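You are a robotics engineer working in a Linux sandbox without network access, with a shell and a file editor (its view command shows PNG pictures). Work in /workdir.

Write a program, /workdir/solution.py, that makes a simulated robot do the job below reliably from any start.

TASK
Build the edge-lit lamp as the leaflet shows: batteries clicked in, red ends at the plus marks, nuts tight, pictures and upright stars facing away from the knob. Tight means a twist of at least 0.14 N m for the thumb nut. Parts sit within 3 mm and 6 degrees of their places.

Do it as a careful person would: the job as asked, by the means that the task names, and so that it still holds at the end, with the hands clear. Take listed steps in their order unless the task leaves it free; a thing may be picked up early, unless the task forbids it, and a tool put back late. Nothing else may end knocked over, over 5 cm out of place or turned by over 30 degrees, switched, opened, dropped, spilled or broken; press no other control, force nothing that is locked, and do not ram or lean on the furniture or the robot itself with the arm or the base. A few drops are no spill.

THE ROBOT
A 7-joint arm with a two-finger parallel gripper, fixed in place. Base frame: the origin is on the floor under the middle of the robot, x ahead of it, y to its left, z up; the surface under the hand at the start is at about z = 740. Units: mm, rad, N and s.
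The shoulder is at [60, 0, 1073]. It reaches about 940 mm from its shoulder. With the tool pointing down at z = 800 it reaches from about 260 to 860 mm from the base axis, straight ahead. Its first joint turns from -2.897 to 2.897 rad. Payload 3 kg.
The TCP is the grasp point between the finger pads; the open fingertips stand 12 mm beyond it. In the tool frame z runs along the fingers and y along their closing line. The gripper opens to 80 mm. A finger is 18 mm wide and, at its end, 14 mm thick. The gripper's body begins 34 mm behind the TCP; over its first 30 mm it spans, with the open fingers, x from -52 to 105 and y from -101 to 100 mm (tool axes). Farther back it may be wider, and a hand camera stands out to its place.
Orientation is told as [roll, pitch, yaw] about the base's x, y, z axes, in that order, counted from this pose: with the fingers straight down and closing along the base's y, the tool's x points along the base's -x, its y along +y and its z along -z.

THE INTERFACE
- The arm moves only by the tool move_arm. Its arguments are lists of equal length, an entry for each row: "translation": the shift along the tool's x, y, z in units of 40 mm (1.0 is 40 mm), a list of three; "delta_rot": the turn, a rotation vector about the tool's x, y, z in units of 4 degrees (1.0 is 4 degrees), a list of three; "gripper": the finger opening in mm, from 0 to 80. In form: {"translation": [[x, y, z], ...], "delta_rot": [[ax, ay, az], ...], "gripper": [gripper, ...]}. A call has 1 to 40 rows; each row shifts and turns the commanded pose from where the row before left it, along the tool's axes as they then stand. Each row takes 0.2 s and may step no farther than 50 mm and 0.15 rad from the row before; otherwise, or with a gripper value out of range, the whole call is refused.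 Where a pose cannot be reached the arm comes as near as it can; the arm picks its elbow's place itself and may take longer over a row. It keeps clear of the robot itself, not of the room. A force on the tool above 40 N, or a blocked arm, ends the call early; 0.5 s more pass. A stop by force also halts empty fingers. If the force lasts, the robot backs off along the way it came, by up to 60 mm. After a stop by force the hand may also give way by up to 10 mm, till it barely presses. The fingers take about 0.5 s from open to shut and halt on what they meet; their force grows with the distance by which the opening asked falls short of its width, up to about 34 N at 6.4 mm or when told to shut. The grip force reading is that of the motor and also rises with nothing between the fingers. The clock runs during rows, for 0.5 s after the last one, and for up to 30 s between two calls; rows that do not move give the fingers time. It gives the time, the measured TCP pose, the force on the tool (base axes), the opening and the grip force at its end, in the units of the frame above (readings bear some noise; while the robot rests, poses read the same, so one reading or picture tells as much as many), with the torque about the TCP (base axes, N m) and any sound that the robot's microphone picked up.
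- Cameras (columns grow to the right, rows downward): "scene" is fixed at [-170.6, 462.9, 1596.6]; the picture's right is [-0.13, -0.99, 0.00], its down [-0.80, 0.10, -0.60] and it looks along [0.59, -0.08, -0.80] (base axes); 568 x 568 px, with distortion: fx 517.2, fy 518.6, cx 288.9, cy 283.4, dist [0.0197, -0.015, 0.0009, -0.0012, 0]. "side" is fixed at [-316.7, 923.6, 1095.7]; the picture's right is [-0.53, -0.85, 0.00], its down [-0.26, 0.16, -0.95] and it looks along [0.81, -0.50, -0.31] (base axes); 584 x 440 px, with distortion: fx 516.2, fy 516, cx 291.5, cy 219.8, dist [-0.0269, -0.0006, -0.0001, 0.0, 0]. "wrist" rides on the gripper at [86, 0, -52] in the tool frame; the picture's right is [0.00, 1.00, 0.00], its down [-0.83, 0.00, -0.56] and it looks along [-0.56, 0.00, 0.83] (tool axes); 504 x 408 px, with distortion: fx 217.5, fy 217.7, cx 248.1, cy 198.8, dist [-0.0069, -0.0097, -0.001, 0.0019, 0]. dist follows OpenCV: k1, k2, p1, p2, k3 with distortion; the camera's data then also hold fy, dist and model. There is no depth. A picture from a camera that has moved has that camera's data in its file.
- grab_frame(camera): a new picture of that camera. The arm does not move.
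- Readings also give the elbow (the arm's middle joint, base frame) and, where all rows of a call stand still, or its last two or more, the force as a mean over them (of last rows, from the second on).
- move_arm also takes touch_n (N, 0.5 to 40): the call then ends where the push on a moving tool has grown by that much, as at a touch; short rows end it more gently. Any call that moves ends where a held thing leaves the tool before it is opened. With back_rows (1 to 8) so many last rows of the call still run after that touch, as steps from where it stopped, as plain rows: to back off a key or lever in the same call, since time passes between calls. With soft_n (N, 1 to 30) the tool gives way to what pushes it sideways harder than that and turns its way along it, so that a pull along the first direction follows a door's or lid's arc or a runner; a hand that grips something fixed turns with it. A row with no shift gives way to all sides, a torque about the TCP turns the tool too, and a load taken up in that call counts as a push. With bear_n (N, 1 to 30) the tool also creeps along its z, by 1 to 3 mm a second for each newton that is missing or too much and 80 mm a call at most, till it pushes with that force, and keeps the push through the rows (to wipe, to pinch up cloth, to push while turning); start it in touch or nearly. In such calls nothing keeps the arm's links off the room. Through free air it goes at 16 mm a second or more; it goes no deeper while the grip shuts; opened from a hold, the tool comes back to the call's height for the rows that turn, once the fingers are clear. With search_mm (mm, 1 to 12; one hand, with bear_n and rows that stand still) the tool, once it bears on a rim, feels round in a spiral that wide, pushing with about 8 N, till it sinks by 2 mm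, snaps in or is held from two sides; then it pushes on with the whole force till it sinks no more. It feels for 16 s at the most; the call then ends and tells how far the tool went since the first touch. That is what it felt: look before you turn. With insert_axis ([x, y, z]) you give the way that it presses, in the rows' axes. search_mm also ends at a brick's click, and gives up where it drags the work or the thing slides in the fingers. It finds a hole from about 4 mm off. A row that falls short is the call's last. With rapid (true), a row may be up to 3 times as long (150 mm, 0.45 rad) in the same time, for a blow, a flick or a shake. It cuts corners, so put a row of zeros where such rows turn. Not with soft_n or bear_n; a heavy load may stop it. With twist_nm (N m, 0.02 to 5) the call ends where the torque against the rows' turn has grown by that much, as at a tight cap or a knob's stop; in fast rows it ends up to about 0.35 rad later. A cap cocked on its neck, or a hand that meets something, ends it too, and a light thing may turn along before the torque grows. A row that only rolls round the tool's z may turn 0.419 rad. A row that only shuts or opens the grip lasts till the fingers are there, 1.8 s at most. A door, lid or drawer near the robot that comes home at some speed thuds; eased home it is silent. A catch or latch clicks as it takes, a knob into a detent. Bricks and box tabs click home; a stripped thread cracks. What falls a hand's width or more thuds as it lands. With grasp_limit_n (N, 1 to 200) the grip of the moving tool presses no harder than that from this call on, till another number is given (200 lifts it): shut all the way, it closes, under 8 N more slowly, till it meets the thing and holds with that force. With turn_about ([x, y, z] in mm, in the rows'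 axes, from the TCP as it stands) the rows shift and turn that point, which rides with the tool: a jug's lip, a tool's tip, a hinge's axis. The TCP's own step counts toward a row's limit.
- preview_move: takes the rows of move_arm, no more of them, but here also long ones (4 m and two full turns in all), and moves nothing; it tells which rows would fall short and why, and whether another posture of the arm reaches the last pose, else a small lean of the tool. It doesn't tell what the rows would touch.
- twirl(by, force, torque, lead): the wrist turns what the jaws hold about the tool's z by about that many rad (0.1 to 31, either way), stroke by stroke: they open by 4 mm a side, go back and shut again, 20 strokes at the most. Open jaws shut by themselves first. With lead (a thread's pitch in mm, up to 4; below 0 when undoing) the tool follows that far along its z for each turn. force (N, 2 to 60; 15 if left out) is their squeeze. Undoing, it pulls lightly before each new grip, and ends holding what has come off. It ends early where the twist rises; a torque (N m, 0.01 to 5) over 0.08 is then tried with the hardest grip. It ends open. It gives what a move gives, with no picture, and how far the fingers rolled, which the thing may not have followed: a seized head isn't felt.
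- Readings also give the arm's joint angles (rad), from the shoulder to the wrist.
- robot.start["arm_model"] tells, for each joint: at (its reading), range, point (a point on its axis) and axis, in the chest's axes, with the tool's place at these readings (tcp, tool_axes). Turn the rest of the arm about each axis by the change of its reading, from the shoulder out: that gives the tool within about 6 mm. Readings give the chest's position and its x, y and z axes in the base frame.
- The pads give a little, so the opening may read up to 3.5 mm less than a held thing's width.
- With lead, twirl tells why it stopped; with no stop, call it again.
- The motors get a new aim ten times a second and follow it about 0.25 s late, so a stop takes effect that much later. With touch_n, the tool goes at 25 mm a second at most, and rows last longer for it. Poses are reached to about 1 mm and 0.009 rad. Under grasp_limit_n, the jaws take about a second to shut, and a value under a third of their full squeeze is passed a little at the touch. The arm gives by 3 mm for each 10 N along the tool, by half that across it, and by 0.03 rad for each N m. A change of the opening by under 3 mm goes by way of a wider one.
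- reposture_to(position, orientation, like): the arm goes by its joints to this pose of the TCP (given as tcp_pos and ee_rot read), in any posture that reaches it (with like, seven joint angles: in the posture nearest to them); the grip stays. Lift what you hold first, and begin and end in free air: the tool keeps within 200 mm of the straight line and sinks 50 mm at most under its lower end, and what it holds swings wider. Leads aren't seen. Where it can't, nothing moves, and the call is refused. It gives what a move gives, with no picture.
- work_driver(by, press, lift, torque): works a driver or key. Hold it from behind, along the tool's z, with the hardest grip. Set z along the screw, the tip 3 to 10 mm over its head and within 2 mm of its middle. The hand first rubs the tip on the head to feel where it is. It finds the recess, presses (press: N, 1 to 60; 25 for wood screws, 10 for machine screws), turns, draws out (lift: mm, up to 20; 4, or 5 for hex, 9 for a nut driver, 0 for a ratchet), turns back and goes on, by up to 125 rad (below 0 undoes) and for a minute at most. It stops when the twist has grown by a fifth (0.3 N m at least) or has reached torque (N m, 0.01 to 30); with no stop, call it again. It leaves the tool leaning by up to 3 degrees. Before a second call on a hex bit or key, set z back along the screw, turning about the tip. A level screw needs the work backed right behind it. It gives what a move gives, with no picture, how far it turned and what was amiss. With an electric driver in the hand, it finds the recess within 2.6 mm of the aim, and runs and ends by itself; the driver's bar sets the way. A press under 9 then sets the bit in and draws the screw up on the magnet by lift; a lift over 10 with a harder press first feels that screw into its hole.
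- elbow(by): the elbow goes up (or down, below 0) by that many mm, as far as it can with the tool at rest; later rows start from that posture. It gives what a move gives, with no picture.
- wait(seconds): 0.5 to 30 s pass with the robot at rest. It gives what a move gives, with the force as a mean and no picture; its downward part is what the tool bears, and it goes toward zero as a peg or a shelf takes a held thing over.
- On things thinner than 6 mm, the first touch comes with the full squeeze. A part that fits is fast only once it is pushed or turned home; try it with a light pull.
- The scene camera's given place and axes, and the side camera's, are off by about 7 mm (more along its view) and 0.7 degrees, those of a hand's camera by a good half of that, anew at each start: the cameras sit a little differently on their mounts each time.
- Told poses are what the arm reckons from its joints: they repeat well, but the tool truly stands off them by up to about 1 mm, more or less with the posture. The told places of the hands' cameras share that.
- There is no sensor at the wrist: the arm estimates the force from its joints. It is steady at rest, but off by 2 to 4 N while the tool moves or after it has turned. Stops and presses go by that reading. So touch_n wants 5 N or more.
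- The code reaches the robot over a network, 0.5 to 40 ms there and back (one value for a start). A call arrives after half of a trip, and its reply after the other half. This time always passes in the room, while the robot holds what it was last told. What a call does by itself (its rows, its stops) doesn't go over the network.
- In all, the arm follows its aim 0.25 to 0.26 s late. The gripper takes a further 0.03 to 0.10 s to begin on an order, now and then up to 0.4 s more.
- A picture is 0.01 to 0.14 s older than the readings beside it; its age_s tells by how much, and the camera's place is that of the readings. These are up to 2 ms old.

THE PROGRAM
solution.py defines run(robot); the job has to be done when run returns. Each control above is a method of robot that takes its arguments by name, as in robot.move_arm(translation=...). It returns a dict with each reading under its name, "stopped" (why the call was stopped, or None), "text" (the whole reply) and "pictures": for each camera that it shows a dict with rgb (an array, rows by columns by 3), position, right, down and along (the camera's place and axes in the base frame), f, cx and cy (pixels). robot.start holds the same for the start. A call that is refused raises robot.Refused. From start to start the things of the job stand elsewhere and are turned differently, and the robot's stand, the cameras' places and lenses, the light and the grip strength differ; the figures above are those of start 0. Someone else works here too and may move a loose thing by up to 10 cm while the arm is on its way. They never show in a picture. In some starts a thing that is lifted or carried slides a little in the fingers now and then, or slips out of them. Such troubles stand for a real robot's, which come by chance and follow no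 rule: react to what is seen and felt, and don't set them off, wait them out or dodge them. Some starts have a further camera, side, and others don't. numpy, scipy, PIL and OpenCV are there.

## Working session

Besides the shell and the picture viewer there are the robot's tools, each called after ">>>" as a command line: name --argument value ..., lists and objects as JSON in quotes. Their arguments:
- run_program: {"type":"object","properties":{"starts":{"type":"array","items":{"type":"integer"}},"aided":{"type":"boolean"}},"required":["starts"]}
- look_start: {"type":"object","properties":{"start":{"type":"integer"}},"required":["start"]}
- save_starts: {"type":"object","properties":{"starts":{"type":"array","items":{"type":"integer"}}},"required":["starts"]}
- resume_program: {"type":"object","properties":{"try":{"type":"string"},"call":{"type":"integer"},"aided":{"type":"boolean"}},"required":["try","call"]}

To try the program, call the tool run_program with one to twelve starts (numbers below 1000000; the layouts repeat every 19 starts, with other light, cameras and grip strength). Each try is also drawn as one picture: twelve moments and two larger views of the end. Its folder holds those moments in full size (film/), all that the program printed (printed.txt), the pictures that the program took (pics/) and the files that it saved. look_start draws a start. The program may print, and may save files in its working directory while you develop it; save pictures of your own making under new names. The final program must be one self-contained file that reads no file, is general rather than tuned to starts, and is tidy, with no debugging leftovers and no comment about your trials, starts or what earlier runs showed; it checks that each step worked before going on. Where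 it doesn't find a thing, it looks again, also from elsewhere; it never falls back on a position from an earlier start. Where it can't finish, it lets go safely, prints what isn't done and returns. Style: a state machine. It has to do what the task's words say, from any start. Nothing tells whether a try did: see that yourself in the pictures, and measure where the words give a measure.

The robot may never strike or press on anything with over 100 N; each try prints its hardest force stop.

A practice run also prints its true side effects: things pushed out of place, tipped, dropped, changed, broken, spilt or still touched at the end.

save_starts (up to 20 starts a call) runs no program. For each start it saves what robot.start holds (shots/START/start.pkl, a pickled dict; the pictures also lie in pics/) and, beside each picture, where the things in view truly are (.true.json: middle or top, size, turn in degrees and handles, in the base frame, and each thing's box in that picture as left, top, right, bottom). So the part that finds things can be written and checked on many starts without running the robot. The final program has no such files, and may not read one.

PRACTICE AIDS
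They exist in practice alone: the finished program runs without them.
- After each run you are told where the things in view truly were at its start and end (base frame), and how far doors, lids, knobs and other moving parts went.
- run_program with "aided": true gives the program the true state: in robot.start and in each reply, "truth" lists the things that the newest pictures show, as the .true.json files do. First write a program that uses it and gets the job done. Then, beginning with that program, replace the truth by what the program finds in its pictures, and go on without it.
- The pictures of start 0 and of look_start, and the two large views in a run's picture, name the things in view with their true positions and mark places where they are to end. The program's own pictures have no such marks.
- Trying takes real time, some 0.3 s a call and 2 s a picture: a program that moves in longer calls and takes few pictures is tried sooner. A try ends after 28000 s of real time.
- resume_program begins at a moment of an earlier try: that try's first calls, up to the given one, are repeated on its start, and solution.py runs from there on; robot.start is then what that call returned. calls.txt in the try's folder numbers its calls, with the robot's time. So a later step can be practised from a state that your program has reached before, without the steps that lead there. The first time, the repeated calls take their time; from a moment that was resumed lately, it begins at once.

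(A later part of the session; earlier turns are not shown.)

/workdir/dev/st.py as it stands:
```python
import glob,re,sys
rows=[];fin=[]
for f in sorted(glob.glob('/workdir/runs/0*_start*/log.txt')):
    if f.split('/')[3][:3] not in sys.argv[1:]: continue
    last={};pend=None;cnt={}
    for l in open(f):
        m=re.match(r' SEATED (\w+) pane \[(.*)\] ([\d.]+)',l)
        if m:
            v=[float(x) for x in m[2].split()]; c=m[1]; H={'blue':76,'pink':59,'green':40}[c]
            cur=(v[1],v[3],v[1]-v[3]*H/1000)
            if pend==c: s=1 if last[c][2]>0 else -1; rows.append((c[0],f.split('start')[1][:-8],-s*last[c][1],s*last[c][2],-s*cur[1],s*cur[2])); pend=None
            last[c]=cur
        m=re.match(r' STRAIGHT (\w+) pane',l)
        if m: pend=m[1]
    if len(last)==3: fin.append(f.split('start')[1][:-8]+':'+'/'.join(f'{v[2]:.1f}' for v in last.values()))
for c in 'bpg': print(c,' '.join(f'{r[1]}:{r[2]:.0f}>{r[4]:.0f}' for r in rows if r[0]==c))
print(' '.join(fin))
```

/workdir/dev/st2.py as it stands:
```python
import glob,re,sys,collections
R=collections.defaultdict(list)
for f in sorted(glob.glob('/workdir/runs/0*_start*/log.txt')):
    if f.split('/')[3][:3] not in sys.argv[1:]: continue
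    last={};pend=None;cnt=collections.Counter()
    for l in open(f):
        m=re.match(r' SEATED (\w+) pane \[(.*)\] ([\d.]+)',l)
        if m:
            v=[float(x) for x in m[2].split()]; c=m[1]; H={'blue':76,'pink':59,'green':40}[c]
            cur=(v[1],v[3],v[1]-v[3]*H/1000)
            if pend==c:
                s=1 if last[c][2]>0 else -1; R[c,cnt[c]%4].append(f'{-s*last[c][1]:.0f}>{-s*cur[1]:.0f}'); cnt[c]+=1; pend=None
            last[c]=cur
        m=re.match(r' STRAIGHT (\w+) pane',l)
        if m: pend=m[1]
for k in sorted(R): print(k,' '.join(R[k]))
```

>>> run_program --starts '[134,135,136,137,138,139,140,143,145,147,149,151]'

```text
start 134: the program ran to its end; ended at 2131 s after 822 calls; force stops 0; side effects: none; picture: runs/033_start134/film.png
truly, at the start (base frame, mm): lamp base middle [606.0, 522.0, 769.0], turned -58.0 degrees; green light bar middle [273.0, 570.0, 749.0], turned -47.0 degrees; pink light bar middle [313.0, 579.0, 749.0], turned 138.0 degrees; blue light bar middle [232.0, 549.0, 749.0], turned -55.0 degrees; short panel middle [679.0, 143.0, 763.0], turned -33.0 degrees; short panel middle [703.0, 179.0, 763.0], turned -33.0 degrees; long panel middle [727.0, 216.0, 763.0], turned -33.0 degrees; star panel middle [751.0, 253.0, 763.0], turned -33.0 degrees; green pane middle [776.0, 290.0, 786.0], turned -33.0 degrees; pink pane middle [800.0, 326.0, 805.0], turned -33.0 degrees; blue pane middle [824.0, 363.0, 822.0], turned -33.0 degrees; slotted deck middle [383.0, 706.0, 773.0], turned -45.0 degrees; battery middle [479.0, 447.0, 747.0], turned -33.0 degrees; battery middle [581.0, 238.0, 747.0], turned 68.0 degrees; battery middle [515.0, 385.0, 747.0], turned 100.0 degrees; thumb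 nut middle [395.0, 498.0, 747.0], turned -98.0 degrees
truly, at the end (base frame, mm): lamp base middle [500.0, 477.0, 769.0], turned -49.0 degrees; green light bar middle [470.0, 450.0, 760.0], turned -49.0 degrees; pink light bar middle [491.0, 469.0, 760.0], turned -49.0 degrees; blue light bar middle [512.0, 487.0, 760.0], turned 131.0 degrees; short panel middle [433.0, 554.0, 768.0], turned 41.0 degrees; short panel middle [567.0, 400.0, 768.0], turned 41.0 degrees; long panel middle [558.0, 527.0, 768.0], turned -49.0 degrees; star panel middle [442.0, 426.0, 768.0], turned -49.0 degrees; green pane middle [470.0, 450.0, 803.0], turned -49.0 degrees; pink pane middle [492.0, 469.0, 822.0], turned -49.0 degrees; blue pane middle [510.0, 487.0, 839.0], turned -49.0 degrees; slotted deck middle [500.0, 477.0, 798.0], turned -49.0 degrees; battery middle [498.0, 552.0, 762.0], turned -49.0 degrees; battery middle [573.0, 466.0, 762.0], turned -49.0 degrees; battery middle [536.0, 509.0, 762.0], turned -49.0 degrees; thumb nut middle [509.0, 348.0, 797.0], turned 169.0 degrees
PICK: the fingers met something on the way down to the pink bar
FIT: the star panel did not go in
FIT: the star panel did not go in
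FIT: the star panel did not go in
FIT: the star panel did not go in
FIT: the star panel did not go in
FIT: the star panel did not go in
FIT: the star panel did not go in
FIT: the star panel did not go in
FIT: the star panel did not go in
FIT: the star panel did not go in
FIT: the star panel did not go in
The lamp is built.

start 135: the program ran to its end; ended at 1575 s after 543 calls; force stops 0; side effects: none; picture: runs/033_start135/film.png
truly, at the start (base frame, mm): lamp base middle [558.0, 546.0, 769.0], turned -53.0 degrees; green light bar middle [119.0, 637.0, 749.0], turned 132.0 degrees; pink light bar middle [225.0, 608.0, 749.0], turned -28.0 degrees; blue light bar middle [457.0, 456.0, 749.0], turned -32.0 degrees; short panel middle [614.0, 128.0, 763.0], turned -23.0 degrees; short panel middle [632.0, 168.0, 763.0], turned -23.0 degrees; long panel middle [649.0, 209.0, 763.0], turned -23.0 degrees; star panel middle [667.0, 249.0, 763.0], turned -23.0 degrees; green pane middle [684.0, 289.0, 786.0], turned -23.0 degrees; pink pane middle [702.0, 330.0, 805.0], turned -23.0 degrees; blue pane middle [719.0, 370.0, 822.0], turned -23.0 degrees; slotted deck middle [342.0, 720.0, 773.0], turned -55.0 degrees; battery middle [740.0, 455.0, 747.0], turned 150.0 degrees; battery middle [260.0, 476.0, 747.0], turned -66.0 degrees; battery middle [385.0, 399.0, 747.0], turned -128.0 degrees; thumb nut middle [368.0, 446.0, 747.0], turned -64.0 degrees
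truly, at the end (base frame, mm): lamp base middle [498.0, 525.0, 769.0], turned -41.0 degrees; green light bar middle [472.0, 495.0, 760.0], turned 138.0 degrees; pink light bar middle [490.0, 517.0, 760.0], turned 139.0 degrees; blue light bar middle [508.0, 537.0, 760.0], turned 139.0 degrees; short panel middle [421.0, 592.0, 768.0], turned 49.0 degrees; short panel middle [574.0, 458.0, 768.0], turned 49.0 degrees; long panel middle [548.0, 582.0, 768.0], turned -41.0 degrees; star panel middle [447.0, 468.0, 768.0], turned -41.0 degrees; green pane middle [471.0, 496.0, 803.0], turned -41.0 degrees; pink pane middle [489.0, 517.0, 822.0], turned -41.0 degrees; blue pane middle [506.0, 537.0, 839.0], turned -41.0 degrees; slotted deck middle [498.0, 526.0, 798.0], turned -41.0 degrees; battery middle [529.0, 562.0, 762.0], turned -41.0 degrees; battery middle [486.0, 599.0, 762.0], turned -42.0 degrees; thumb nut middle [369.0, 535.0, 797.0], turned -136.0 degrees; thumb nut middle [523.0, 399.0, 797.0], turned 131.0 degrees
FIT: the blue pane did not go in
The lamp is built.

start 136: the program ran to its end; ended at 1777 s after 691 calls; force stops 0; side effects: none; picture: runs/033_start136/film.png
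truly, at the start (base frame, mm): lamp base middle [495.0, 646.0, 769.0], turned 47.0 degrees; green light bar middle [264.0, 688.0, 749.0], turned 136.0 degrees; pink light bar middle [111.0, 689.0, 749.0], turned 150.0 degrees; blue light bar middle [196.0, 549.0, 749.0], turned -50.0 degrees; short panel middle [565.0, 260.0, 763.0], turned -40.0 degrees; short panel middle [593.0, 294.0, 763.0], turned -40.0 degrees; long panel middle [621.0, 327.0, 763.0], turned -40.0 degrees; star panel middle [650.0, 361.0, 763.0], turned -40.0 degrees; green pane middle [678.0, 395.0, 786.0], turned -40.0 degrees; pink pane middle [706.0, 428.0, 805.0], turned -40.0 degrees; blue pane middle [735.0, 462.0, 822.0], turned -40.0 degrees; slotted deck middle [294.0, 829.0, 773.0], turned -49.0 degrees; battery middle [199.0, 677.0, 747.0], turned -27.0 degrees; battery middle [584.0, 490.0, 747.0], turned 145.0 degrees; battery middle [598.0, 546.0, 747.0], turned -175.0 degrees; thumb nut middle [251.0, 634.0, 747.0], turned 52.0 degrees
truly, at the end (base frame, mm): lamp base middle [430.0, 559.0, 769.0], turned -21.0 degrees; green light bar middle [416.0, 522.0, 760.0], turned -21.0 degrees; pink light bar middle [426.0, 547.0, 760.0], turned -21.0 degrees; blue light bar middle [436.0, 573.0, 760.0], turned 158.0 degrees; short panel middle [336.0, 596.0, 768.0], turned 69.0 degrees; short panel middle [525.0, 522.0, 768.0], turned 69.0 degrees; long panel middle [458.0, 631.0, 768.0], turned 158.0 degrees; star panel middle [403.0, 488.0, 768.0], turned -21.0 degrees; green pane middle [415.0, 522.0, 803.0], turned -21.0 degrees; pink pane middle [424.0, 547.0, 822.0], turned -22.0 degrees; blue pane middle [435.0, 574.0, 839.0], turned -22.0 degrees; slotted deck middle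 [430.0, 559.0, 798.0], turned -22.0 degrees; battery middle [394.0, 625.0, 762.0], turned -22.0 degrees; battery middle [500.0, 583.0, 762.0], turned -21.0 degrees; battery middle [447.0, 604.0, 762.0], turned -21.0 degrees; thumb nut middle [555.0, 594.0, 797.0], turned 6.0 degrees
PICK: the battery is not where it was
The lamp is built.

start 137: the program ran to its end; ended at 497 s after 292 calls; force stops 0; side effects: none; picture: runs/033_start137/film.png
truly, at the start (base frame, mm): lamp base middle [409.0, 551.0, 769.0], turned 137.0 degrees; green light bar middle [86.0, 622.0, 749.0], turned -35.0 degrees; pink light bar middle [120.0, 673.0, 749.0], turned -45.0 degrees; blue light bar middle [74.0, 562.0, 749.0], turned -45.0 degrees; short panel middle [526.0, 222.0, 763.0], turned -42.0 degrees; short panel middle [555.0, 255.0, 763.0], turned -42.0 degrees; long panel middle [585.0, 287.0, 763.0], turned -42.0 degrees; star panel middle [614.0, 320.0, 763.0], turned -42.0 degrees; green pane middle [644.0, 352.0, 786.0], turned -42.0 degrees; pink pane middle [674.0, 385.0, 805.0], turned -42.0 degrees; blue pane middle [703.0, 418.0, 822.0], turned -42.0 degrees; slotted deck middle [232.0, 752.0, 773.0], turned -34.0 degrees; battery middle [540.0, 456.0, 747.0], turned -167.0 degrees; battery middle [428.0, 217.0, 747.0], turned 140.0 degrees; battery middle [356.0, 236.0, 747.0], turned 173.0 degrees; thumb nut middle [212.0, 556.0, 747.0], turned -163.0 degrees
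truly, at the end (base frame, mm): lamp base middle [411.0, 559.0, 769.0], turned 137.0 degrees; green light bar middle [439.0, 587.0, 760.0], turned 136.0 degrees; pink light bar middle [420.0, 567.0, 760.0], turned -44.0 degrees; blue light bar middle [401.0, 547.0, 760.0], turned -44.0 degrees; short panel middle [486.0, 489.0, 768.0], turned -134.0 degrees; short panel middle [110.0, 597.0, 757.0], turned 45.0 degrees; long panel middle [359.0, 502.0, 768.0], turned -43.0 degrees; star panel middle [614.0, 320.0, 763.0], turned -42.0 degrees; green pane middle [644.0, 352.0, 786.0], turned -42.0 degrees; pink pane middle [674.0, 385.0, 805.0], turned -42.0 degrees; blue pane middle [703.0, 418.0, 822.0], turned -42.0 degrees; slotted deck middle [232.0, 752.0, 773.0], turned -34.0 degrees; battery middle [337.0, 562.0, 762.0], turned 137.0 degrees; battery middle [379.0, 523.0, 762.0], turned 137.0 degrees; battery middle [420.0, 484.0, 762.0], turned 137.0 degrees; thumb nut middle [212.0, 556.0, 747.0], turned -163.0 degrees
FIT: the right panel did not go in
FIT: the right panel slipped out of the fingers
CHOOSE: the right panel was not found
CHOOSE: the right panel was not found
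CHOOSE: the right panel was not found
CHOOSE: the right panel was not found
Not done: right panel, star panel, deck, nut, nut, nut, nut, blue pane, pink pane, green pane

start 138: the program ran to its end; ended at 1702 s after 652 calls; force stops 0; side effects: none; picture: runs/033_start138/film.png
truly, at the start (base frame, mm): lamp base middle [580.0, 474.0, 769.0], turned -45.0 degrees; green light bar middle [264.0, 566.0, 749.0], turned -41.0 degrees; pink light bar middle [347.0, 469.0, 749.0], turned 38.0 degrees; blue light bar middle [329.0, 609.0, 749.0], turned 139.0 degrees; short panel middle [618.0, 199.0, 763.0], turned -55.0 degrees; short panel middle [654.0, 224.0, 763.0], turned -55.0 degrees; long panel middle [690.0, 249.0, 763.0], turned -55.0 degrees; star panel middle [726.0, 275.0, 763.0], turned -55.0 degrees; green pane middle [761.0, 300.0, 786.0], turned -55.0 degrees; pink pane middle [797.0, 326.0, 805.0], turned -55.0 degrees; blue pane middle [833.0, 351.0, 822.0], turned -55.0 degrees; slotted deck middle [420.0, 730.0, 773.0], turned -61.0 degrees; battery middle [493.0, 366.0, 747.0], turned 154.0 degrees; battery middle [704.0, 538.0, 747.0], turned 174.0 degrees; battery middle [361.0, 384.0, 747.0], turned -56.0 degrees; thumb nut middle [239.0, 503.0, 747.0], turned 108.0 degrees
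truly, at the end (base frame, mm): lamp base middle [550.0, 478.0, 769.0], turned -42.0 degrees; green light bar middle [523.0, 447.0, 760.0], turned -42.0 degrees; pink light bar middle [542.0, 469.0, 760.0], turned -42.0 degrees; blue light bar middle [560.0, 489.0, 760.0], turned -42.0 degrees; short panel middle [474.0, 546.0, 768.0], turned 48.0 degrees; short panel middle [626.0, 409.0, 768.0], turned 48.0 degrees; long panel middle [602.0, 535.0, 768.0], turned -42.0 degrees; star panel middle [498.0, 421.0, 768.0], turned -42.0 degrees; green pane middle [524.0, 447.0, 803.0], turned -42.0 degrees; pink pane middle [544.0, 469.0, 822.0], turned -42.0 degrees; blue pane middle [561.0, 489.0, 839.0], turned -42.0 degrees; slotted deck middle [550.0, 478.0, 798.0], turned -42.0 degrees; battery middle [582.0, 514.0, 762.0], turned -42.0 degrees; battery middle [624.0, 476.0, 762.0], turned -42.0 degrees; battery middle [539.0, 552.0, 762.0], turned -42.0 degrees; thumb nut middle [679.0, 467.0, 797.0], turned 35.0 degrees
The lamp is built.

start 139: the program ran to its end; ended at 1606 s after 563 calls; force stops 1, the hardest at 40 N; side effects: none; picture: runs/033_start139/film.png
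truly, at the start (base frame, mm): lamp base middle [216.0, 688.0, 769.0], turned -22.0 degrees; green light bar middle [-63.0, 504.0, 749.0], turned 6.0 degrees; pink light bar middle [69.0, 440.0, 749.0], turned -17.0 degrees; blue light bar middle [-120.0, 442.0, 749.0], turned -178.0 degrees; short panel middle [469.0, 480.0, 763.0], turned -3.0 degrees; short panel middle [472.0, 524.0, 763.0], turned -3.0 degrees; long panel middle [474.0, 567.0, 763.0], turned -3.0 degrees; star panel middle [477.0, 611.0, 763.0], turned -3.0 degrees; green pane middle [479.0, 655.0, 786.0], turned -3.0 degrees; pink pane middle [481.0, 699.0, 805.0], turned -3.0 degrees; blue pane middle [484.0, 743.0, 822.0], turned -3.0 degrees; slotted deck middle [-79.0, 723.0, 773.0], turned 0.0 degrees; battery middle [352.0, 403.0, 747.0], turned 158.0 degrees; battery middle [-15.0, 584.0, 747.0], turned -96.0 degrees; battery middle [53.0, 579.0, 747.0], turned -108.0 degrees; thumb nut middle [156.0, 414.0, 747.0], turned -15.0 degrees
truly, at the end (base frame, mm): lamp base middle [185.0, 650.0, 769.0], turned -29.0 degrees; green light bar middle [166.0, 615.0, 760.0], turned 151.0 degrees; pink light bar middle [180.0, 639.0, 760.0], turned 151.0 degrees; blue light bar middle [193.0, 664.0, 760.0], turned 151.0 degrees; short panel middle [96.0, 700.0, 768.0], turned 61.0 degrees; short panel middle [275.0, 601.0, 768.0], turned 61.0 degrees; long panel middle [223.0, 717.0, 768.0], turned -29.0 degrees; star panel middle [148.0, 583.0, 768.0], turned -29.0 degrees; green pane middle [165.0, 615.0, 803.0], turned -29.0 degrees; pink pane middle [179.0, 642.0, 822.0], turned -29.0 degrees; blue pane middle [192.0, 664.0, 839.0], turned -29.0 degrees; slotted deck middle [185.0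, 651.0, 798.0], turned -29.0 degrees; battery middle [258.0, 665.0, 762.0], turned -29.0 degrees; battery middle [158.0, 720.0, 762.0], turned -29.0 degrees; battery middle [208.0, 692.0, 762.0], turned -29.0 degrees; thumb nut middle [313.0, 669.0, 797.0], turned -74.0 degrees
PICK: the green bar is not where it was
The lamp is built.

start 140: the program ran to its end; ended at 1803 s after 637 calls; force stops 0; side effects: none; picture: runs/033_start140/film.png
truly, at the start (base frame, mm): lamp base middle [561.0, 531.0, 769.0], turned 141.0 degrees; green light bar middle [184.0, 641.0, 749.0], turned 139.0 degrees; pink light bar middle [568.0, 702.0, 749.0], turned 135.0 degrees; blue light bar middle [282.0, 552.0, 749.0], turned -75.0 degrees; short panel middle [606.0, 203.0, 763.0], turned -43.0 degrees; short panel middle [636.0, 235.0, 763.0], turned -43.0 degrees; long panel middle [666.0, 267.0, 763.0], turned -43.0 degrees; star panel middle [696.0, 299.0, 763.0], turned -43.0 degrees; green pane middle [726.0, 331.0, 786.0], turned -43.0 degrees; pink pane middle [756.0, 363.0, 805.0], turned -43.0 degrees; blue pane middle [786.0, 395.0, 822.0], turned -43.0 degrees; slotted deck middle [349.0, 705.0, 773.0], turned -53.0 degrees; battery middle [575.0, 156.0, 747.0], turned -76.0 degrees; battery middle [822.0, 293.0, 747.0], turned -153.0 degrees; battery middle [696.0, 428.0, 747.0], turned -118.0 degrees; thumb nut middle [364.0, 448.0, 747.0], turned -110.0 degrees
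truly, at the end (base frame, mm): lamp base middle [487.0, 511.0, 769.0], turned 49.0 degrees; green light bar middle [517.0, 485.0, 760.0], turned -131.0 degrees; pink light bar middle [496.0, 504.0, 760.0], turned 49.0 degrees; blue light bar middle [475.0, 522.0, 760.0], turned -132.0 degrees; short panel middle [420.0, 435.0, 768.0], turned 139.0 degrees; short panel middle [554.0, 588.0, 768.0], turned 138.0 degrees; long panel middle [430.0, 562.0, 768.0], turned -131.0 degrees; star panel middle [544.0, 460.0, 768.0], turned 49.0 degrees; green pane middle [517.0, 486.0, 803.0], turned 49.0 degrees; pink pane middle [497.0, 503.0, 822.0], turned 48.0 degrees; blue pane middle [476.0, 522.0, 839.0], turned 48.0 degrees; slotted deck middle [487.0, 512.0, 798.0], turned 48.0 degrees; battery middle [413.0, 500.0, 762.0], turned 48.0 degrees; battery middle [488.0, 585.0, 762.0], turned 49.0 degrees; battery middle [450.0, 542.0, 762.0], turned 48.0 degrees; thumb nut middle [496.0, 640.0, 797.0], turned -83.0 degrees
FIT: the nut did not go in
The lamp is built.

start 143: the program ran to its end; ended at 1716 s after 683 calls; force stops 0; side effects: none; picture: runs/033_start143/film.png
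truly, at the start (base frame, mm): lamp base middle [590.0, 570.0, 769.0], turned -63.0 degrees; green light bar middle [305.0, 610.0, 749.0], turned -51.0 degrees; pink light bar middle [415.0, 523.0, 749.0], turned 139.0 degrees; blue light bar middle [213.0, 599.0, 749.0], turned 132.0 degrees; short panel middle [656.0, 202.0, 763.0], turned -34.0 degrees; short panel middle [681.0, 238.0, 763.0], turned -34.0 degrees; long panel middle [705.0, 274.0, 763.0], turned -34.0 degrees; star panel middle [730.0, 311.0, 763.0], turned -34.0 degrees; green pane middle [755.0, 347.0, 786.0], turned -34.0 degrees; pink pane middle [780.0, 383.0, 805.0], turned -34.0 degrees; blue pane middle [805.0, 419.0, 822.0], turned -34.0 degrees; slotted deck middle [350.0, 756.0, 773.0], turned -53.0 degrees; battery middle [555.0, 394.0, 747.0], turned 117.0 degrees; battery middle [572.0, 324.0, 747.0], turned 56.0 degrees; battery middle [583.0, 189.0, 747.0], turned 131.0 degrees; thumb nut middle [403.0, 444.0, 747.0], turned -82.0 degrees
truly, at the end (base frame, mm): lamp base middle [500.0, 514.0, 769.0], turned -42.0 degrees; green light bar middle [474.0, 484.0, 760.0], turned 138.0 degrees; pink light bar middle [493.0, 505.0, 760.0], turned -42.0 degrees; blue light bar middle [511.0, 526.0, 760.0], turned -43.0 degrees; short panel middle [425.0, 582.0, 768.0], turned 48.0 degrees; short panel middle [576.0, 445.0, 768.0], turned 48.0 degrees; long panel middle [552.0, 570.0, 768.0], turned -42.0 degrees; star panel middle [449.0, 457.0, 768.0], turned -42.0 degrees; green pane middle [474.0, 484.0, 803.0], turned -42.0 degrees; pink pane middle [493.0, 507.0, 822.0], turned -43.0 degrees; blue pane middle [513.0, 527.0, 839.0], turned -43.0 degrees; slotted deck middle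 [501.0, 514.0, 798.0], turned -43.0 degrees; battery middle [490.0, 588.0, 762.0], turned -43.0 degrees; battery middle [574.0, 511.0, 762.0], turned -42.0 degrees; battery middle [532.0, 550.0, 762.0], turned -42.0 degrees; thumb nut middle [372.0, 525.0, 797.0], turned -153.0 degrees
The lamp is built.

start 145: the program ran to its end; ended at 1684 s after 628 calls; force stops 1, the hardest at 40 N; side effects: none; picture: runs/033_start145/film.png
truly, at the start (base frame, mm): lamp base middle [541.0, 509.0, 769.0], turned 29.0 degrees; green light bar middle [341.0, 472.0, 749.0], turned 126.0 degrees; pink light bar middle [164.0, 735.0, 749.0], turned 53.0 degrees; blue light bar middle [242.0, 578.0, 749.0], turned -140.0 degrees; short panel middle [608.0, 229.0, 763.0], turned -59.0 degrees; short panel middle [645.0, 252.0, 763.0], turned -59.0 degrees; long panel middle [683.0, 275.0, 763.0], turned -59.0 degrees; star panel middle [720.0, 298.0, 763.0], turned -59.0 degrees; green pane middle [758.0, 321.0, 786.0], turned -59.0 degrees; pink pane middle [796.0, 344.0, 805.0], turned -59.0 degrees; blue pane middle [833.0, 367.0, 822.0], turned -59.0 degrees; slotted deck middle [375.0, 699.0, 773.0], turned -46.0 degrees; battery middle [606.0, 111.0, 747.0], turned 101.0 degrees; battery middle [273.0, 409.0, 747.0], turned -128.0 degrees; battery middle [354.0, 308.0, 747.0], turned 152.0 degrees; thumb nut middle [233.0, 447.0, 747.0], turned -56.0 degrees
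truly, at the end (base frame, mm): lamp base middle [543.0, 472.0, 769.0], turned -30.0 degrees; green light bar middle [523.0, 438.0, 760.0], turned 150.0 degrees; pink light bar middle [537.0, 462.0, 760.0], turned -30.0 degrees; blue light bar middle [551.0, 486.0, 760.0], turned 150.0 degrees; short panel middle [455.0, 523.0, 768.0], turned 60.0 degrees; short panel middle [630.0, 421.0, 768.0], turned -120.0 degrees; long panel middle [581.0, 539.0, 768.0], turned 150.0 degrees; star panel middle [504.0, 406.0, 768.0], turned -30.0 degrees; green pane middle [522.0, 439.0, 803.0], turned -30.0 degrees; pink pane middle [538.0, 463.0, 822.0], turned -30.0 degrees; blue pane middle [552.0, 487.0, 839.0], turned -30.0 degrees; slotted deck middle [543.0, 472.0, 798.0], turned -30.0 degrees; battery middle [615.0, 485.0, 762.0], turned -30.0 degrees; battery middle [566.0, 514.0, 762.0], turned -30.0 degrees; battery middle [517.0, 543.0, 762.0], turned -30.0 degrees; thumb nut middle [414.0, 457.0, 797.0], turned -105.0 degrees
PICK: the nut was not gripped
The lamp is built.

start 147: the program ran to its end; ended at 1824 s after 699 calls; force stops 1, the hardest at 40 N; side effects: none; picture: runs/033_start147/film.png
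truly, at the start (base frame, mm): lamp base middle [556.0, 556.0, 769.0], turned -42.0 degrees; green light bar middle [228.0, 667.0, 749.0], turned -32.0 degrees; pink light bar middle [275.0, 715.0, 749.0], turned 135.0 degrees; blue light bar middle [133.0, 776.0, 749.0], turned -165.0 degrees; short panel middle [624.0, 283.0, 763.0], turned -39.0 degrees; short panel middle [651.0, 318.0, 763.0], turned -39.0 degrees; long panel middle [678.0, 352.0, 763.0], turned -39.0 degrees; star panel middle [706.0, 386.0, 763.0], turned -39.0 degrees; green pane middle [733.0, 421.0, 786.0], turned -39.0 degrees; pink pane middle [761.0, 455.0, 805.0], turned -39.0 degrees; blue pane middle [788.0, 489.0, 822.0], turned -39.0 degrees; slotted deck middle [371.0, 795.0, 773.0], turned -45.0 degrees; battery middle [695.0, 590.0, 747.0], turned -22.0 degrees; battery middle [528.0, 344.0, 747.0], turned 65.0 degrees; battery middle [547.0, 265.0, 747.0], turned -84.0 degrees; thumb nut middle [328.0, 569.0, 747.0], turned -132.0 degrees
truly, at the end (base frame, mm): lamp base middle [452.0, 540.0, 769.0], turned 50.0 degrees; green light bar middle [483.0, 515.0, 760.0], turned 50.0 degrees; pink light bar middle [462.0, 533.0, 760.0], turned 50.0 degrees; blue light bar middle [440.0, 550.0, 760.0], turned -130.0 degrees; short panel middle [387.0, 462.0, 768.0], turned 140.0 degrees; short panel middle [517.0, 618.0, 768.0], turned 140.0 degrees; long panel middle [393.0, 589.0, 768.0], turned -130.0 degrees; star panel middle [512.0, 491.0, 768.0], turned 50.0 degrees; green pane middle [485.0, 514.0, 803.0], turned 50.0 degrees; pink pane middle [461.0, 533.0, 822.0], turned 50.0 degrees; blue pane middle [443.0, 550.0, 839.0], turned 50.0 degrees; slotted deck middle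 [453.0, 540.0, 798.0], turned 50.0 degrees; battery middle [452.0, 614.0, 762.0], turned 51.0 degrees; battery middle [415.0, 570.0, 762.0], turned 50.0 degrees; battery middle [379.0, 527.0, 762.0], turned 50.0 degrees; thumb nut middle [458.0, 669.0, 797.0], turned -113.0 degrees
FIT: the battery did not go in
FIT: the battery did not go in
FIT: the battery did not go in
The lamp is built.

start 149: the program ran to its end; ended at 1776 s after 659 calls; force stops 0; side effects: none; picture: runs/033_start149/film.png
truly, at the start (base frame, mm): lamp base middle [474.0, 580.0, 769.0], turned -45.0 degrees; green light bar middle [129.0, 756.0, 749.0], turned 23.0 degrees; pink light bar middle [141.0, 626.0, 749.0], turned -46.0 degrees; blue light bar middle [295.0, 649.0, 749.0], turned -133.0 degrees; short panel middle [592.0, 265.0, 763.0], turned -30.0 degrees; short panel middle [614.0, 303.0, 763.0], turned -30.0 degrees; long panel middle [636.0, 341.0, 763.0], turned -30.0 degrees; star panel middle [658.0, 379.0, 763.0], turned -30.0 degrees; green pane middle [680.0, 417.0, 786.0], turned -30.0 degrees; pink pane middle [702.0, 455.0, 805.0], turned -30.0 degrees; blue pane middle [724.0, 493.0, 822.0], turned -30.0 degrees; slotted deck middle [315.0, 822.0, 773.0], turned -38.0 degrees; battery middle [477.0, 365.0, 747.0], turned 67.0 degrees; battery middle [308.0, 564.0, 747.0], turned -44.0 degrees; battery middle [571.0, 695.0, 747.0], turned 35.0 degrees; thumb nut middle [225.0, 693.0, 747.0], turned -53.0 degrees
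truly, at the end (base frame, mm): lamp base middle [431.0, 573.0, 769.0], turned -35.0 degrees; green light bar middle [408.0, 539.0, 760.0], turned -35.0 degrees; pink light bar middle [423.0, 563.0, 760.0], turned 145.0 degrees; blue light bar middle [440.0, 586.0, 760.0], turned 145.0 degrees; short panel middle [347.0, 630.0, 768.0], turned 56.0 degrees; short panel middle [514.0, 515.0, 768.0], turned 55.0 degrees; long panel middle [475.0, 636.0, 768.0], turned -35.0 degrees; star panel middle [388.0, 509.0, 768.0], turned -35.0 degrees; green pane middle [407.0, 539.0, 803.0], turned -35.0 degrees; pink pane middle [424.0, 562.0, 822.0], turned -35.0 degrees; blue pane middle [439.0, 585.0, 839.0], turned -35.0 degrees; slotted deck middle [430.0, 572.0, 798.0], turned -35.0 degrees; battery middle [457.0, 613.0, 762.0], turned -35.0 degrees; battery middle [410.0, 645.0, 762.0], turned -35.0 degrees; battery middle [504.0, 580.0, 762.0], turned -34.0 degrees; thumb nut middle [560.0, 578.0, 797.0], turned -107.0 degrees
PICK: the green bar slipped out of the fingers
FIT: the green bar slipped out of the fingers
PARK: the green bar slipped out of the fingers
The lamp is built.

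start 151: the program ran to its end; ended at 1816 s after 700 calls; force stops 1, the hardest at 40 N; side effects: none; picture: runs/033_start151/film.png
truly, at the start (base frame, mm): lamp base middle [575.0, 587.0, 769.0], turned -58.0 degrees; green light bar middle [209.0, 690.0, 749.0], turned -152.0 degrees; pink light bar middle [274.0, 621.0, 749.0], turned -178.0 degrees; blue light bar middle [453.0, 710.0, 749.0], turned 45.0 degrees; short panel middle [576.0, 252.0, 763.0], turned -46.0 degrees; short panel middle [608.0, 283.0, 763.0], turned -46.0 degrees; long panel middle [639.0, 313.0, 763.0], turned -46.0 degrees; star panel middle [671.0, 344.0, 763.0], turned -46.0 degrees; green pane middle [703.0, 375.0, 786.0], turned -46.0 degrees; pink pane middle [734.0, 406.0, 805.0], turned -46.0 degrees; blue pane middle [766.0, 436.0, 822.0], turned -46.0 degrees; slotted deck middle [340.0, 801.0, 773.0], turned -45.0 degrees; battery middle [429.0, 389.0, 747.0], turned -42.0 degrees; battery middle [415.0, 487.0, 747.0], turned 135.0 degrees; battery middle [253.0, 536.0, 747.0], turned 141.0 degrees; thumb nut middle [314.0, 542.0, 747.0], turned -37.0 degrees
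truly, at the end (base frame, mm): lamp base middle [432.0, 552.0, 769.0], turned -47.0 degrees; green light bar middle [403.0, 525.0, 760.0], turned -47.0 degrees; pink light bar middle [423.0, 543.0, 760.0], turned 132.0 degrees; blue light bar middle [444.0, 562.0, 760.0], turned 132.0 degrees; short panel middle [363.0, 627.0, 768.0], turned 43.0 degrees; short panel middle [501.0, 476.0, 768.0], turned 42.0 degrees; long panel middle [489.0, 603.0, 768.0], turned -47.0 degrees; star panel middle [375.0, 499.0, 768.0], turned -47.0 degrees; green pane middle [403.0, 524.0, 803.0], turned -48.0 degrees; pink pane middle [424.0, 545.0, 822.0], turned -48.0 degrees; blue pane middle [443.0, 561.0, 839.0], turned -48.0 degrees; slotted deck middle [432.0, 551.0, 798.0], turned -48.0 degrees; battery middle [506.0, 543.0, 762.0], turned -47.0 degrees; battery middle [429.0, 627.0, 762.0], turned -48.0 degrees; battery middle [467.0, 585.0, 762.0], turned -47.0 degrees; thumb nut middle [420.0, 680.0, 797.0], turned -121.0 degrees
FIT: the nut slipped out of the fingers
The lamp is built.
```

```bash
cd /workdir; python dev/st.py 033 | tail -1; python dev/st2.py 033; n=$(grep -n "^STEP.*right panel" runs/033_start137/log.txt | head -1 | cut -d: -f1); sed -n "$n,$((n+62))p" runs/033_start137/log.txt | grep -v -E "RAW|  state " | cut -c1-175
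```

```text
134:-1.6/1.5/-0.2 135:-1.9/-0.5/-0.1 136:-0.2/-1.6/-0.1 138:0.1/1.7/-0.4 139:-0.0/1.6/-1.7 140:-1.5/-1.5/-0.6 143:1.7/1.5/0.3 145:1.4/1.5/1.7 147:-2.0/1.5/-1.5 149:0.4/0.3/0.2 151:-1.2/1.9/-0.5
('blue', 0) 68>15 30>-19 34>-35 30>-38 37>-2 19>-33 28>-32 30>-5 35>-22 46>-19 32>-36 36>-26 37>23
('blue', 1) 15>-27 35>0 38>-52 38>4 32>15 65>26 31>-46 19>30 36>23 50>-23
('blue', 2) 52>-27 46>-20 30>-54 43>-22
('blue', 3) 67>-37 54>-32
('green', 0) 66>-26 50>-23
('green', 1) 36>-1
('pink', 0) 66>-36 40>-4 58>-42 36>-57 78>-26 37>-35 38>23 62>-28 54>8 37>-33 97>-32 63>-33
('pink', 1) 36>29 42>-39 57>-32 26>34 44>19 40>23 53>-46
('pink', 2) 39>-52 46>-35
('pink', 3) 52>-36 35>-1
STEP 8 right panel  cost 0.0 grip [ 0.  0. 27.] [ 0.  0. -1.] -1.0 skew [0. 0. 0.]
  206 t363.3 repo 0 {} [555.4, 255.0, 919.2] [0.003, -0.002, -0.729] F[6.0, -4.9, -2.1] T[0.42, 0.86, 0.7] g15.4/0.0 
  207 t364.2 move 2 {} [555.4, 255.2, 919.0] [0.0, -0.002, -0.726] F[6.1, -5.2, -2.2] T[0.42, 0.9, 0.68] g15.4/0.0 
  208 picture
 seen rack [ 1.1  0.1  0.2  0.7 -0.7 -6.5] 0.92
  209 t367.8 move 14 {} [556.1, 255.5, 796.1] [0.0, -0.002, -0.726] F[5.7, -5.2, -3.8] T[0.5, 0.68, 0.62] g18.5/0.1 
  210 t369.5 move 6 {'touch_n': 8.0} [556.3, 255.3, 777.0] [0.0, -0.002, -0.735] F[-0.2, 0.5, 0.3] T[-0.19, -0.04, 0.08] g18.5/0.0 
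  211 t370.6 move 3 {'touch_n': 8.0} [556.2, 255.2, 773.8] [0.0, -0.002, -0.735] F[1.1, -0.6, -0.1] T[0.19, 0.13, 0.03] g18.5/0.0 
  212 t371.7 move 2 {'grasp_limit_n': 200.0} [556.3, 255.2, 773.8] [0.0, -0.002, -0.735] F[1.0, -0.5, 0.0] T[0.18, 0.12, 0.02] g3.4/28.1 
  213 t373.2 move 5 {} [555.8, 255.2, 808.4] [-0.002, -0.002, -0.735] F[1.2, -0.2, -0.6] T[0.12, -0.1, 0.06] g3.4/28.2 
STATE FIT 
  214 t374.7 move 3 {} [555.8, 254.8, 873.8] [-0.002, -0.002, -0.735] F[-0.2, -1.8, -0.4] T[0.56, 0.04, -0.13] g3.4/27.5 
  215 t380.8 repo 0 {} [338.3, 629.7, 873.0] [0.002, 0.0, -2.328] F[-4.9, 3.6, 2.7] T[-0.19, -0.58, -0.85] g3.4/28.1 
  216 t382.6 move 6 {} [338.4, 629.0, 821.9] [0.002, 0.0, -2.33] F[-6.2, 1.6, 3.5] T[0.01, -0.69, -0.83] g3.4/27.9 
  217 picture
 seen base [ 0.8  0.  -0.  -0.2  0.2  0.8] 0.68
 held [  0.2   0.1   0.7   5.8 -10.2  -0.6] 0.97
  218 t392.4 move 40 {} [337.3, 628.7, 813.3] [0.004, -0.056, -2.328] F[-6.8, 4.6, 4.5] T[-0.17, -0.51, -0.76] g3.4/28.0 
  219 t398.9 move 30 {} [337.7, 629.8, 808.2] [0.003, 0.015, -2.331] F[-3.3, 5.4, 1.3] T[0.05, -0.63, -0.76] g3.4/28.1 
 entered [ 0.4  0.1 -2.4  2.7  4.7  3.8]
  220 t402.4 move 16 {'touch_n': 8.0} [336.5, 628.8, 784.2] [0.005, 0.017, -2.328] F[0.8, 1.8, 2.7] T[-0.17, 0.09, -0.09] g3.4/28.0 stopped in row 15: the force on the tool ch
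 short 4.7
  221 t403.5 move 4 {'touch_n': 8.0} [336.4, 628.9, 784.2] [0.007, 0.01, -2.328] F[0.4, -0.5, 0.9] T[0.04, 0.03, -0.04] g3.4/28.1 stopped in row 3: the force on the tool chang
 short 4.7
SETBACK the right panel did not go in
STATE RECOVER 
  222 t405.2 move 6 {} [337.0, 628.2, 827.2] [0.007, 0.01, -2.328] F[-0.4, -0.9, 0.5] T[-0.02, -0.05, 0.03] g3.4/27.8 
  223 t406.2 move 1 {} [337.1, 628.3, 847.9] [0.009, 0.009, -2.328] F[1.3, -1.9, -0.2] T[0.19, 0.18, 0.1] g3.4/28.0 
  224 t410.6 repo 0 {} [435.2, 596.9, 939.6] [0.0, 0.302, 1.014] F[3.9, -3.6, -1.9] T[0.28, 0.4, 0.34] g3.1/28.5 
  225 t411.5 move 2 {} [435.2, 596.9, 939.6] [0.0, 0.3, 1.014] F[4.0, -3.7, -1.8] T[0.32, 0.43, 0.32] g3.1/27.8 
  226 picture
 seen base [-0.6  0.2 -0.2 -0.2 -0.1  2.3] 0.88
STATE LEVEL 
  227 t416.0 repo 0 {} [108.9, 596.9, 829.6] [0.004, -0.002, 0.784] F[2.5, -3.0, -2.3] T[0.27, 0.25, 0.32] g3.1/28.1 
  228 t417.1 move 3 {} [108.8, 596.7, 817.6] [0.002, -0.002, 0.784] F[2.8, -2.6, -0.8] T[0.29, 0.28, 0.47] g3.1/28.2 
  229 t418.6 move 5 {} [108.7, 597.4, 784.1] [0.002, -0.002, 0.784] F[2.3, -3.6, -1.1] T[0.21, 0.1, 0.33] g3.1/28.3 
  230 t421.6 move 22 {'touch_n': 20} [108.4, 598.3, 773.3] [0.002, -0.002, 0.784] F[-0.2, 0.4, 2.0] T[-0.11, 0.09, -0.01] g3.4/28.1 stopped in row 13: the force on the tool ch
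 level 5.9
  231 t422.3 move 1 {} [108.7, 596.7, 778.6] [0.002, -0.002, 0.784] F[0.5, 0.4, -1.4] T[-0.05, 0.17, -0.07] g3.4/27.7 
STATE FIT 
  232 t423.7 move 3 {} [109.1, 596.6, 853.2] [0.002, 0.0, 0.784] F[0.6, 1.5, 0.3] T[-0.07, 0.1, 0.04] g3.4/0.0 
  233 t424.9 repo 0 {} [112.5, 598.1, 853.0] [0.002, 0.0, 0.839] F[0.4, 1.4, 0.4] T[0.03, 0.17, 0.06] g0.0/19.8 stopped: the held thing left the tool; the commanded pose is no
SETBACK the right panel slipped out of the fingers
STATE RECOVER 
  234 t426.0 move 2 {'grasp_limit_n': 200.0} [112.1, 598.2, 852.8] [0.002, 0.0, 0.839] F[0.2, 1.5, 0.2] T[0.0, 0.14, 0.05] g12.0/0.1 
  235 t427.3 move 4 {} [112.1, 598.0, 883.2] [0.0, 0.0, 0.839] F[-1.0, 0.4, -0.1] T[0.28, 0.21, 0.06] g12.0/0.1 
STATE SEARCH 
  236 t430.3 repo 0 {} [646.6, 339.9, 1025.7] [-0.002, 0.3, 0.524] F[1.2, 2.0, -0.5] T[-0.11, 0.1, 0.04] g12.0/0.1 
  237 t432.0 move 2 {} [647.2, 338.7, 1025.6] [-0.002, 0.3, 0.524] F[1.4, 1.7, -0.5] T[-0.05, 0.12, 0.08] g12.0/0.0 
  238 picture
 seen rack [ 1.1 -0.1 -0.4  0.9 -0.1  0. ] 0.91
 slide 0.0 0.0
 slot right panel None
  239 t434.5 repo 0 {} [564.9, 294.5, 964.4] [0.0, 0.3, 1.374] F[-1.1, 1.8, 0.7] T[-0.04, 0.1, 0.0] g12.0/0.0 
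  240 t435.4 move 2 {} [565.0, 294.4, 964.6] [0.001, 0.301, 1.372] F[-1.1, 1.6, 0.6] T[-0.07, 0.05, -0.01] g12.0/0.0 
  241 picture
 slide 0.0 0.0
 slot right panel None
  242 t438.4 repo 0 {} [594.0, 237.5, 965.3] [-0.002, 0.296, -0.429] F[2.7, -0.2, 0.9] T[0.01, 0.36, 0.4] g12.0/0.0 
  243 t439.3 move 2 {} [593.8, 237.5, 964.9] [-0.002, 0.296, -0.426] F[2.6, -0.5, 1.0] T[0.06, 0.31, 0.37] g12.0/0.0 
  244 picture
 slide 0.0 0.0
 slot right panel None
```

```bash
cd /workdir && n=$(grep -n "^STEP.*left panel" runs/033_start134/log.txt | head -1 | cut -d: -f1); m=$(grep -n "^STEP.*deck" runs/033_start134/log.txt | head -1 | cut -d: -f1); sed -n "$n,${m}p" runs/033_start134/log.txt | grep -E "^STEP|held|entered|short|level|seen base|SEATED|SETBACK|slid" | cut -c1-110 | head -110
```

```text
STEP 7 left panel  cost 0.0 grip [ 0.  0. 27.] [ 0.  0. -1.] -1.0 skew [0. 0. 0.]
 seen base [-0.4 -0.3  0.1 -0.2  0.1 -0.2] 0.86
 held [-0.6  0.2  0.1  1.2  2.3  5.4] 0.99
 entered [ 0.6 -0.4 -1.4  1.2 -1.7  1.8]
 short 0.3
 seen base [ 0.3 -0.  -0.1  0.1  0.3 10.1] 0.91
 SEATED left panel [ 0.2  0.2 -0.2 -2.   7.6  0.1] 0.78
STEP 8 right panel  cost 0.0 grip [ 0.  0. 27.] [ 0.  0. -1.] -1.0 skew [0. 0. 0.]
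 seen base [-0.3 -0.5 -0.1  0.3  0.4  0.9] 0.8
 held [-1.  -0.1 -0.1 -0.1 -1.   0.7] 0.95
 entered [ 0.6  0.2 -1.1  1.9 -6.   2.2]
 short 0.1
 seen base [ 0.1 -0.2 -0.   0.   0.3 -5.5] 0.9
 SEATED right panel [-0.2 -0.  -0.6  0.8  5.4  0.4] 0.95
STEP 9 star panel  cost 3.9 grip [-76.   0.  30.] [ 0.39 -0.   -0.92] 0.9 skew [0. 0. 0.]
 seen base [-0.5  0.2 -0.4  0.3  0.3 -0.9] 0.79
 held [ 2.6 -0.  -0.6  0.  10.9 -0. ] 0.91
 seen base [ 0.2 -0.  -0.3  0.2  0.2  0.4] 0.78
 held [ 0.7 -0.  -0.2  0.   2.1 -0. ] 0.9
 entered [  2.5  -1.2  -8.8   4.4 -10.   -3.4]
 short 35.6
 short 36.0
SETBACK the star panel did not go in
 seen base [ 1.5 -1.8 -0.2 -0.   0.3 11.2] 0.9
 level 0.1
 seen base [-0.6  0.2 -0.3  0.2  0.3 -0.9] 0.79
 held [ 2.8 -0.  -0.6  0.  13.1 -0. ] 0.95
 seen base [ 0.1  0.2 -0.2  0.1  0.3  0.2] 0.8
 held [ 1.4 -0.  -0.3  0.   6.6 -0. ] 0.93
 entered [ 4.3 -1.3 -8.6 -1.4 -7.3  3.5]
 short 36.0
 short 36.2
SETBACK the star panel did not go in
 seen base [-0.9 -2.8 -0.1 -0.   0.2 22.2] 0.9
 level 0.3
 seen base [-0.6 -0.  -0.5  0.4  0.6 -0.9] 0.84
 held [ 2.4 -0.  -1.   0.  14.3 -0. ] 0.92
 seen base [ 0.1  0.3 -0.2  0.3  0.4  0.1] 0.8
 held [ 0.8 -0.  -0.3  0.   4.6 -0. ] 0.91
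 entered [ 1.  -0.6  1.7  1.2  2.8  2.1]
 short 2.4
 short 2.3
SETBACK the star panel did not go in
 seen base [ 0.5  0.4 -0.1 -0.2  0.3 -0.2] 0.85
 level 0.5
 seen base [-0.4  0.1 -0.2  0.2  0.4 -0.9] 0.8
 held [ 2.1 -0.  -0.7  0.  11.8 -0. ] 0.89
 seen base [ 0.1  0.2 -0.2  0.1  0.3  0.2] 0.78
 held [ 2.1 -0.  -0.5  0.  10.9 -0. ] 0.95
 entered [ 4.2 -1.2 -8.5  1.9 -5.3  0.3]
 short 36.0
 short 35.9
SETBACK the star panel did not go in
 seen base [-0.5 -2.9 -0.2 -0.1  0.3 21.4] 0.89
 level 0.2
 seen base [-0.6  0.1 -0.4  0.3  0.5 -1. ] 0.82
 held [ 1.8 -0.  -0.8  0.  12.5 -0. ] 0.94
 seen base [ 0.   0.  -0.2  0.2  0.4  0.4] 0.79
 held [ 0.9 -0.  -0.5  0.   7.1 -0. ] 0.89
 entered [ 3.2 -1.3 -8.6  3.3 -3.4 -0.8]
 short 35.8
 short 35.8
SETBACK the star panel did not go in
 seen base [ 1.3 -2.4 -0.2 -0.1  0.3 22. ] 0.87
 level 0.3
 seen base [-0.4  0.3 -0.3  0.3  0.3 -0.7] 0.8
 held [ 1.7 -0.  -0.8  0.  13.4 -0. ] 0.92
 seen base [-0.1  0.1 -0.   0.3  0.2  0.9] 0.81
 held [ 0.9 -0.  -0.5  0.   8.3 -0. ] 0.95
 entered [  4.   -1.   -7.8   0.7 -10.3   5.9]
 short 35.2
 short 35.3
SETBACK the star panel did not go in
 seen base [ 1.8 -2.3  0.  -0.1  0.4 19.5] 0.9
 level 0.3
 seen base [-0.3  0.4 -0.4  0.1  0.2 -0.9] 0.81
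 held [ 1.6 -0.  -0.9  0.  14.8 -0. ] 0.91
 seen base [ 0.2  0.2 -0.3  0.1  0.3  0.1] 0.76
 held [ 0.6 -0.  -0.3  0.   4.8 -0. ] 0.95
 entered [ 3.1 -1.3 -8.   3.3 -8.4  1.9]
 short 35.4
 short 35.4
SETBACK the star panel did not go in
 seen base [ 1.2 -3.5 -0.1  0.   0.4 27.7] 0.89
 level 0.2
 seen base [-0.4  0.3 -0.5  0.2  0.3 -0.9] 0.81
 held [ 1.6 -0.  -0.8  0.  13.5 -0. ] 0.94
 seen base [-0.4 -0.  -0.1  0.2  0.3  0.7] 0.77
 held [ 0.7 -0.  -0.4  0.   7.8 -0. ] 0.92
 entered [ 4.4 -0.8 -7.6 -0.3 -6.7  3.3]
 short 35.0
 short 35.2
SETBACK the star panel did not go in
 seen base [ 0.8 -0.3 -0.1 -0.   0.3  1.1] 0.9
 level 0.2
 seen base [-0.7  0.1 -0.2  0.3  0.5 -0.9] 0.82
 held [ 1.6 -0.  -0.9  0.  13.6 -0. ] 0.94
 seen base [-0.2 -0.  -0.2  0.3  0.4  0.2] 0.8
 held [ 0.7 -0.  -0.4  0.   7.7 -0. ] 0.9
 entered [ 0.7 -0.2  1.7  0.5  5.3  3.7]
 short 2.0
 short 2.0
SETBACK the star panel did not go in
 seen base [ 1.   0.1 -0.3 -0.1  0.2  1.7] 0.9
 level 0.5
 seen base [-0.7  0.4 -0.2  0.1  0.4 -1. ] 0.79
 held [ 1.5 -0.  -0.8  0.  11.9 -0. ] 0.91
 seen base [ 0.1 -0.2 -0.1  0.1  0.3  0.2] 0.78
 held [ 1.2 -0.  -0.7  0.  11.1 -0. ] 0.93
 entered [ 3.4 -1.  -8.5  4.7 -3.   0.9]
```

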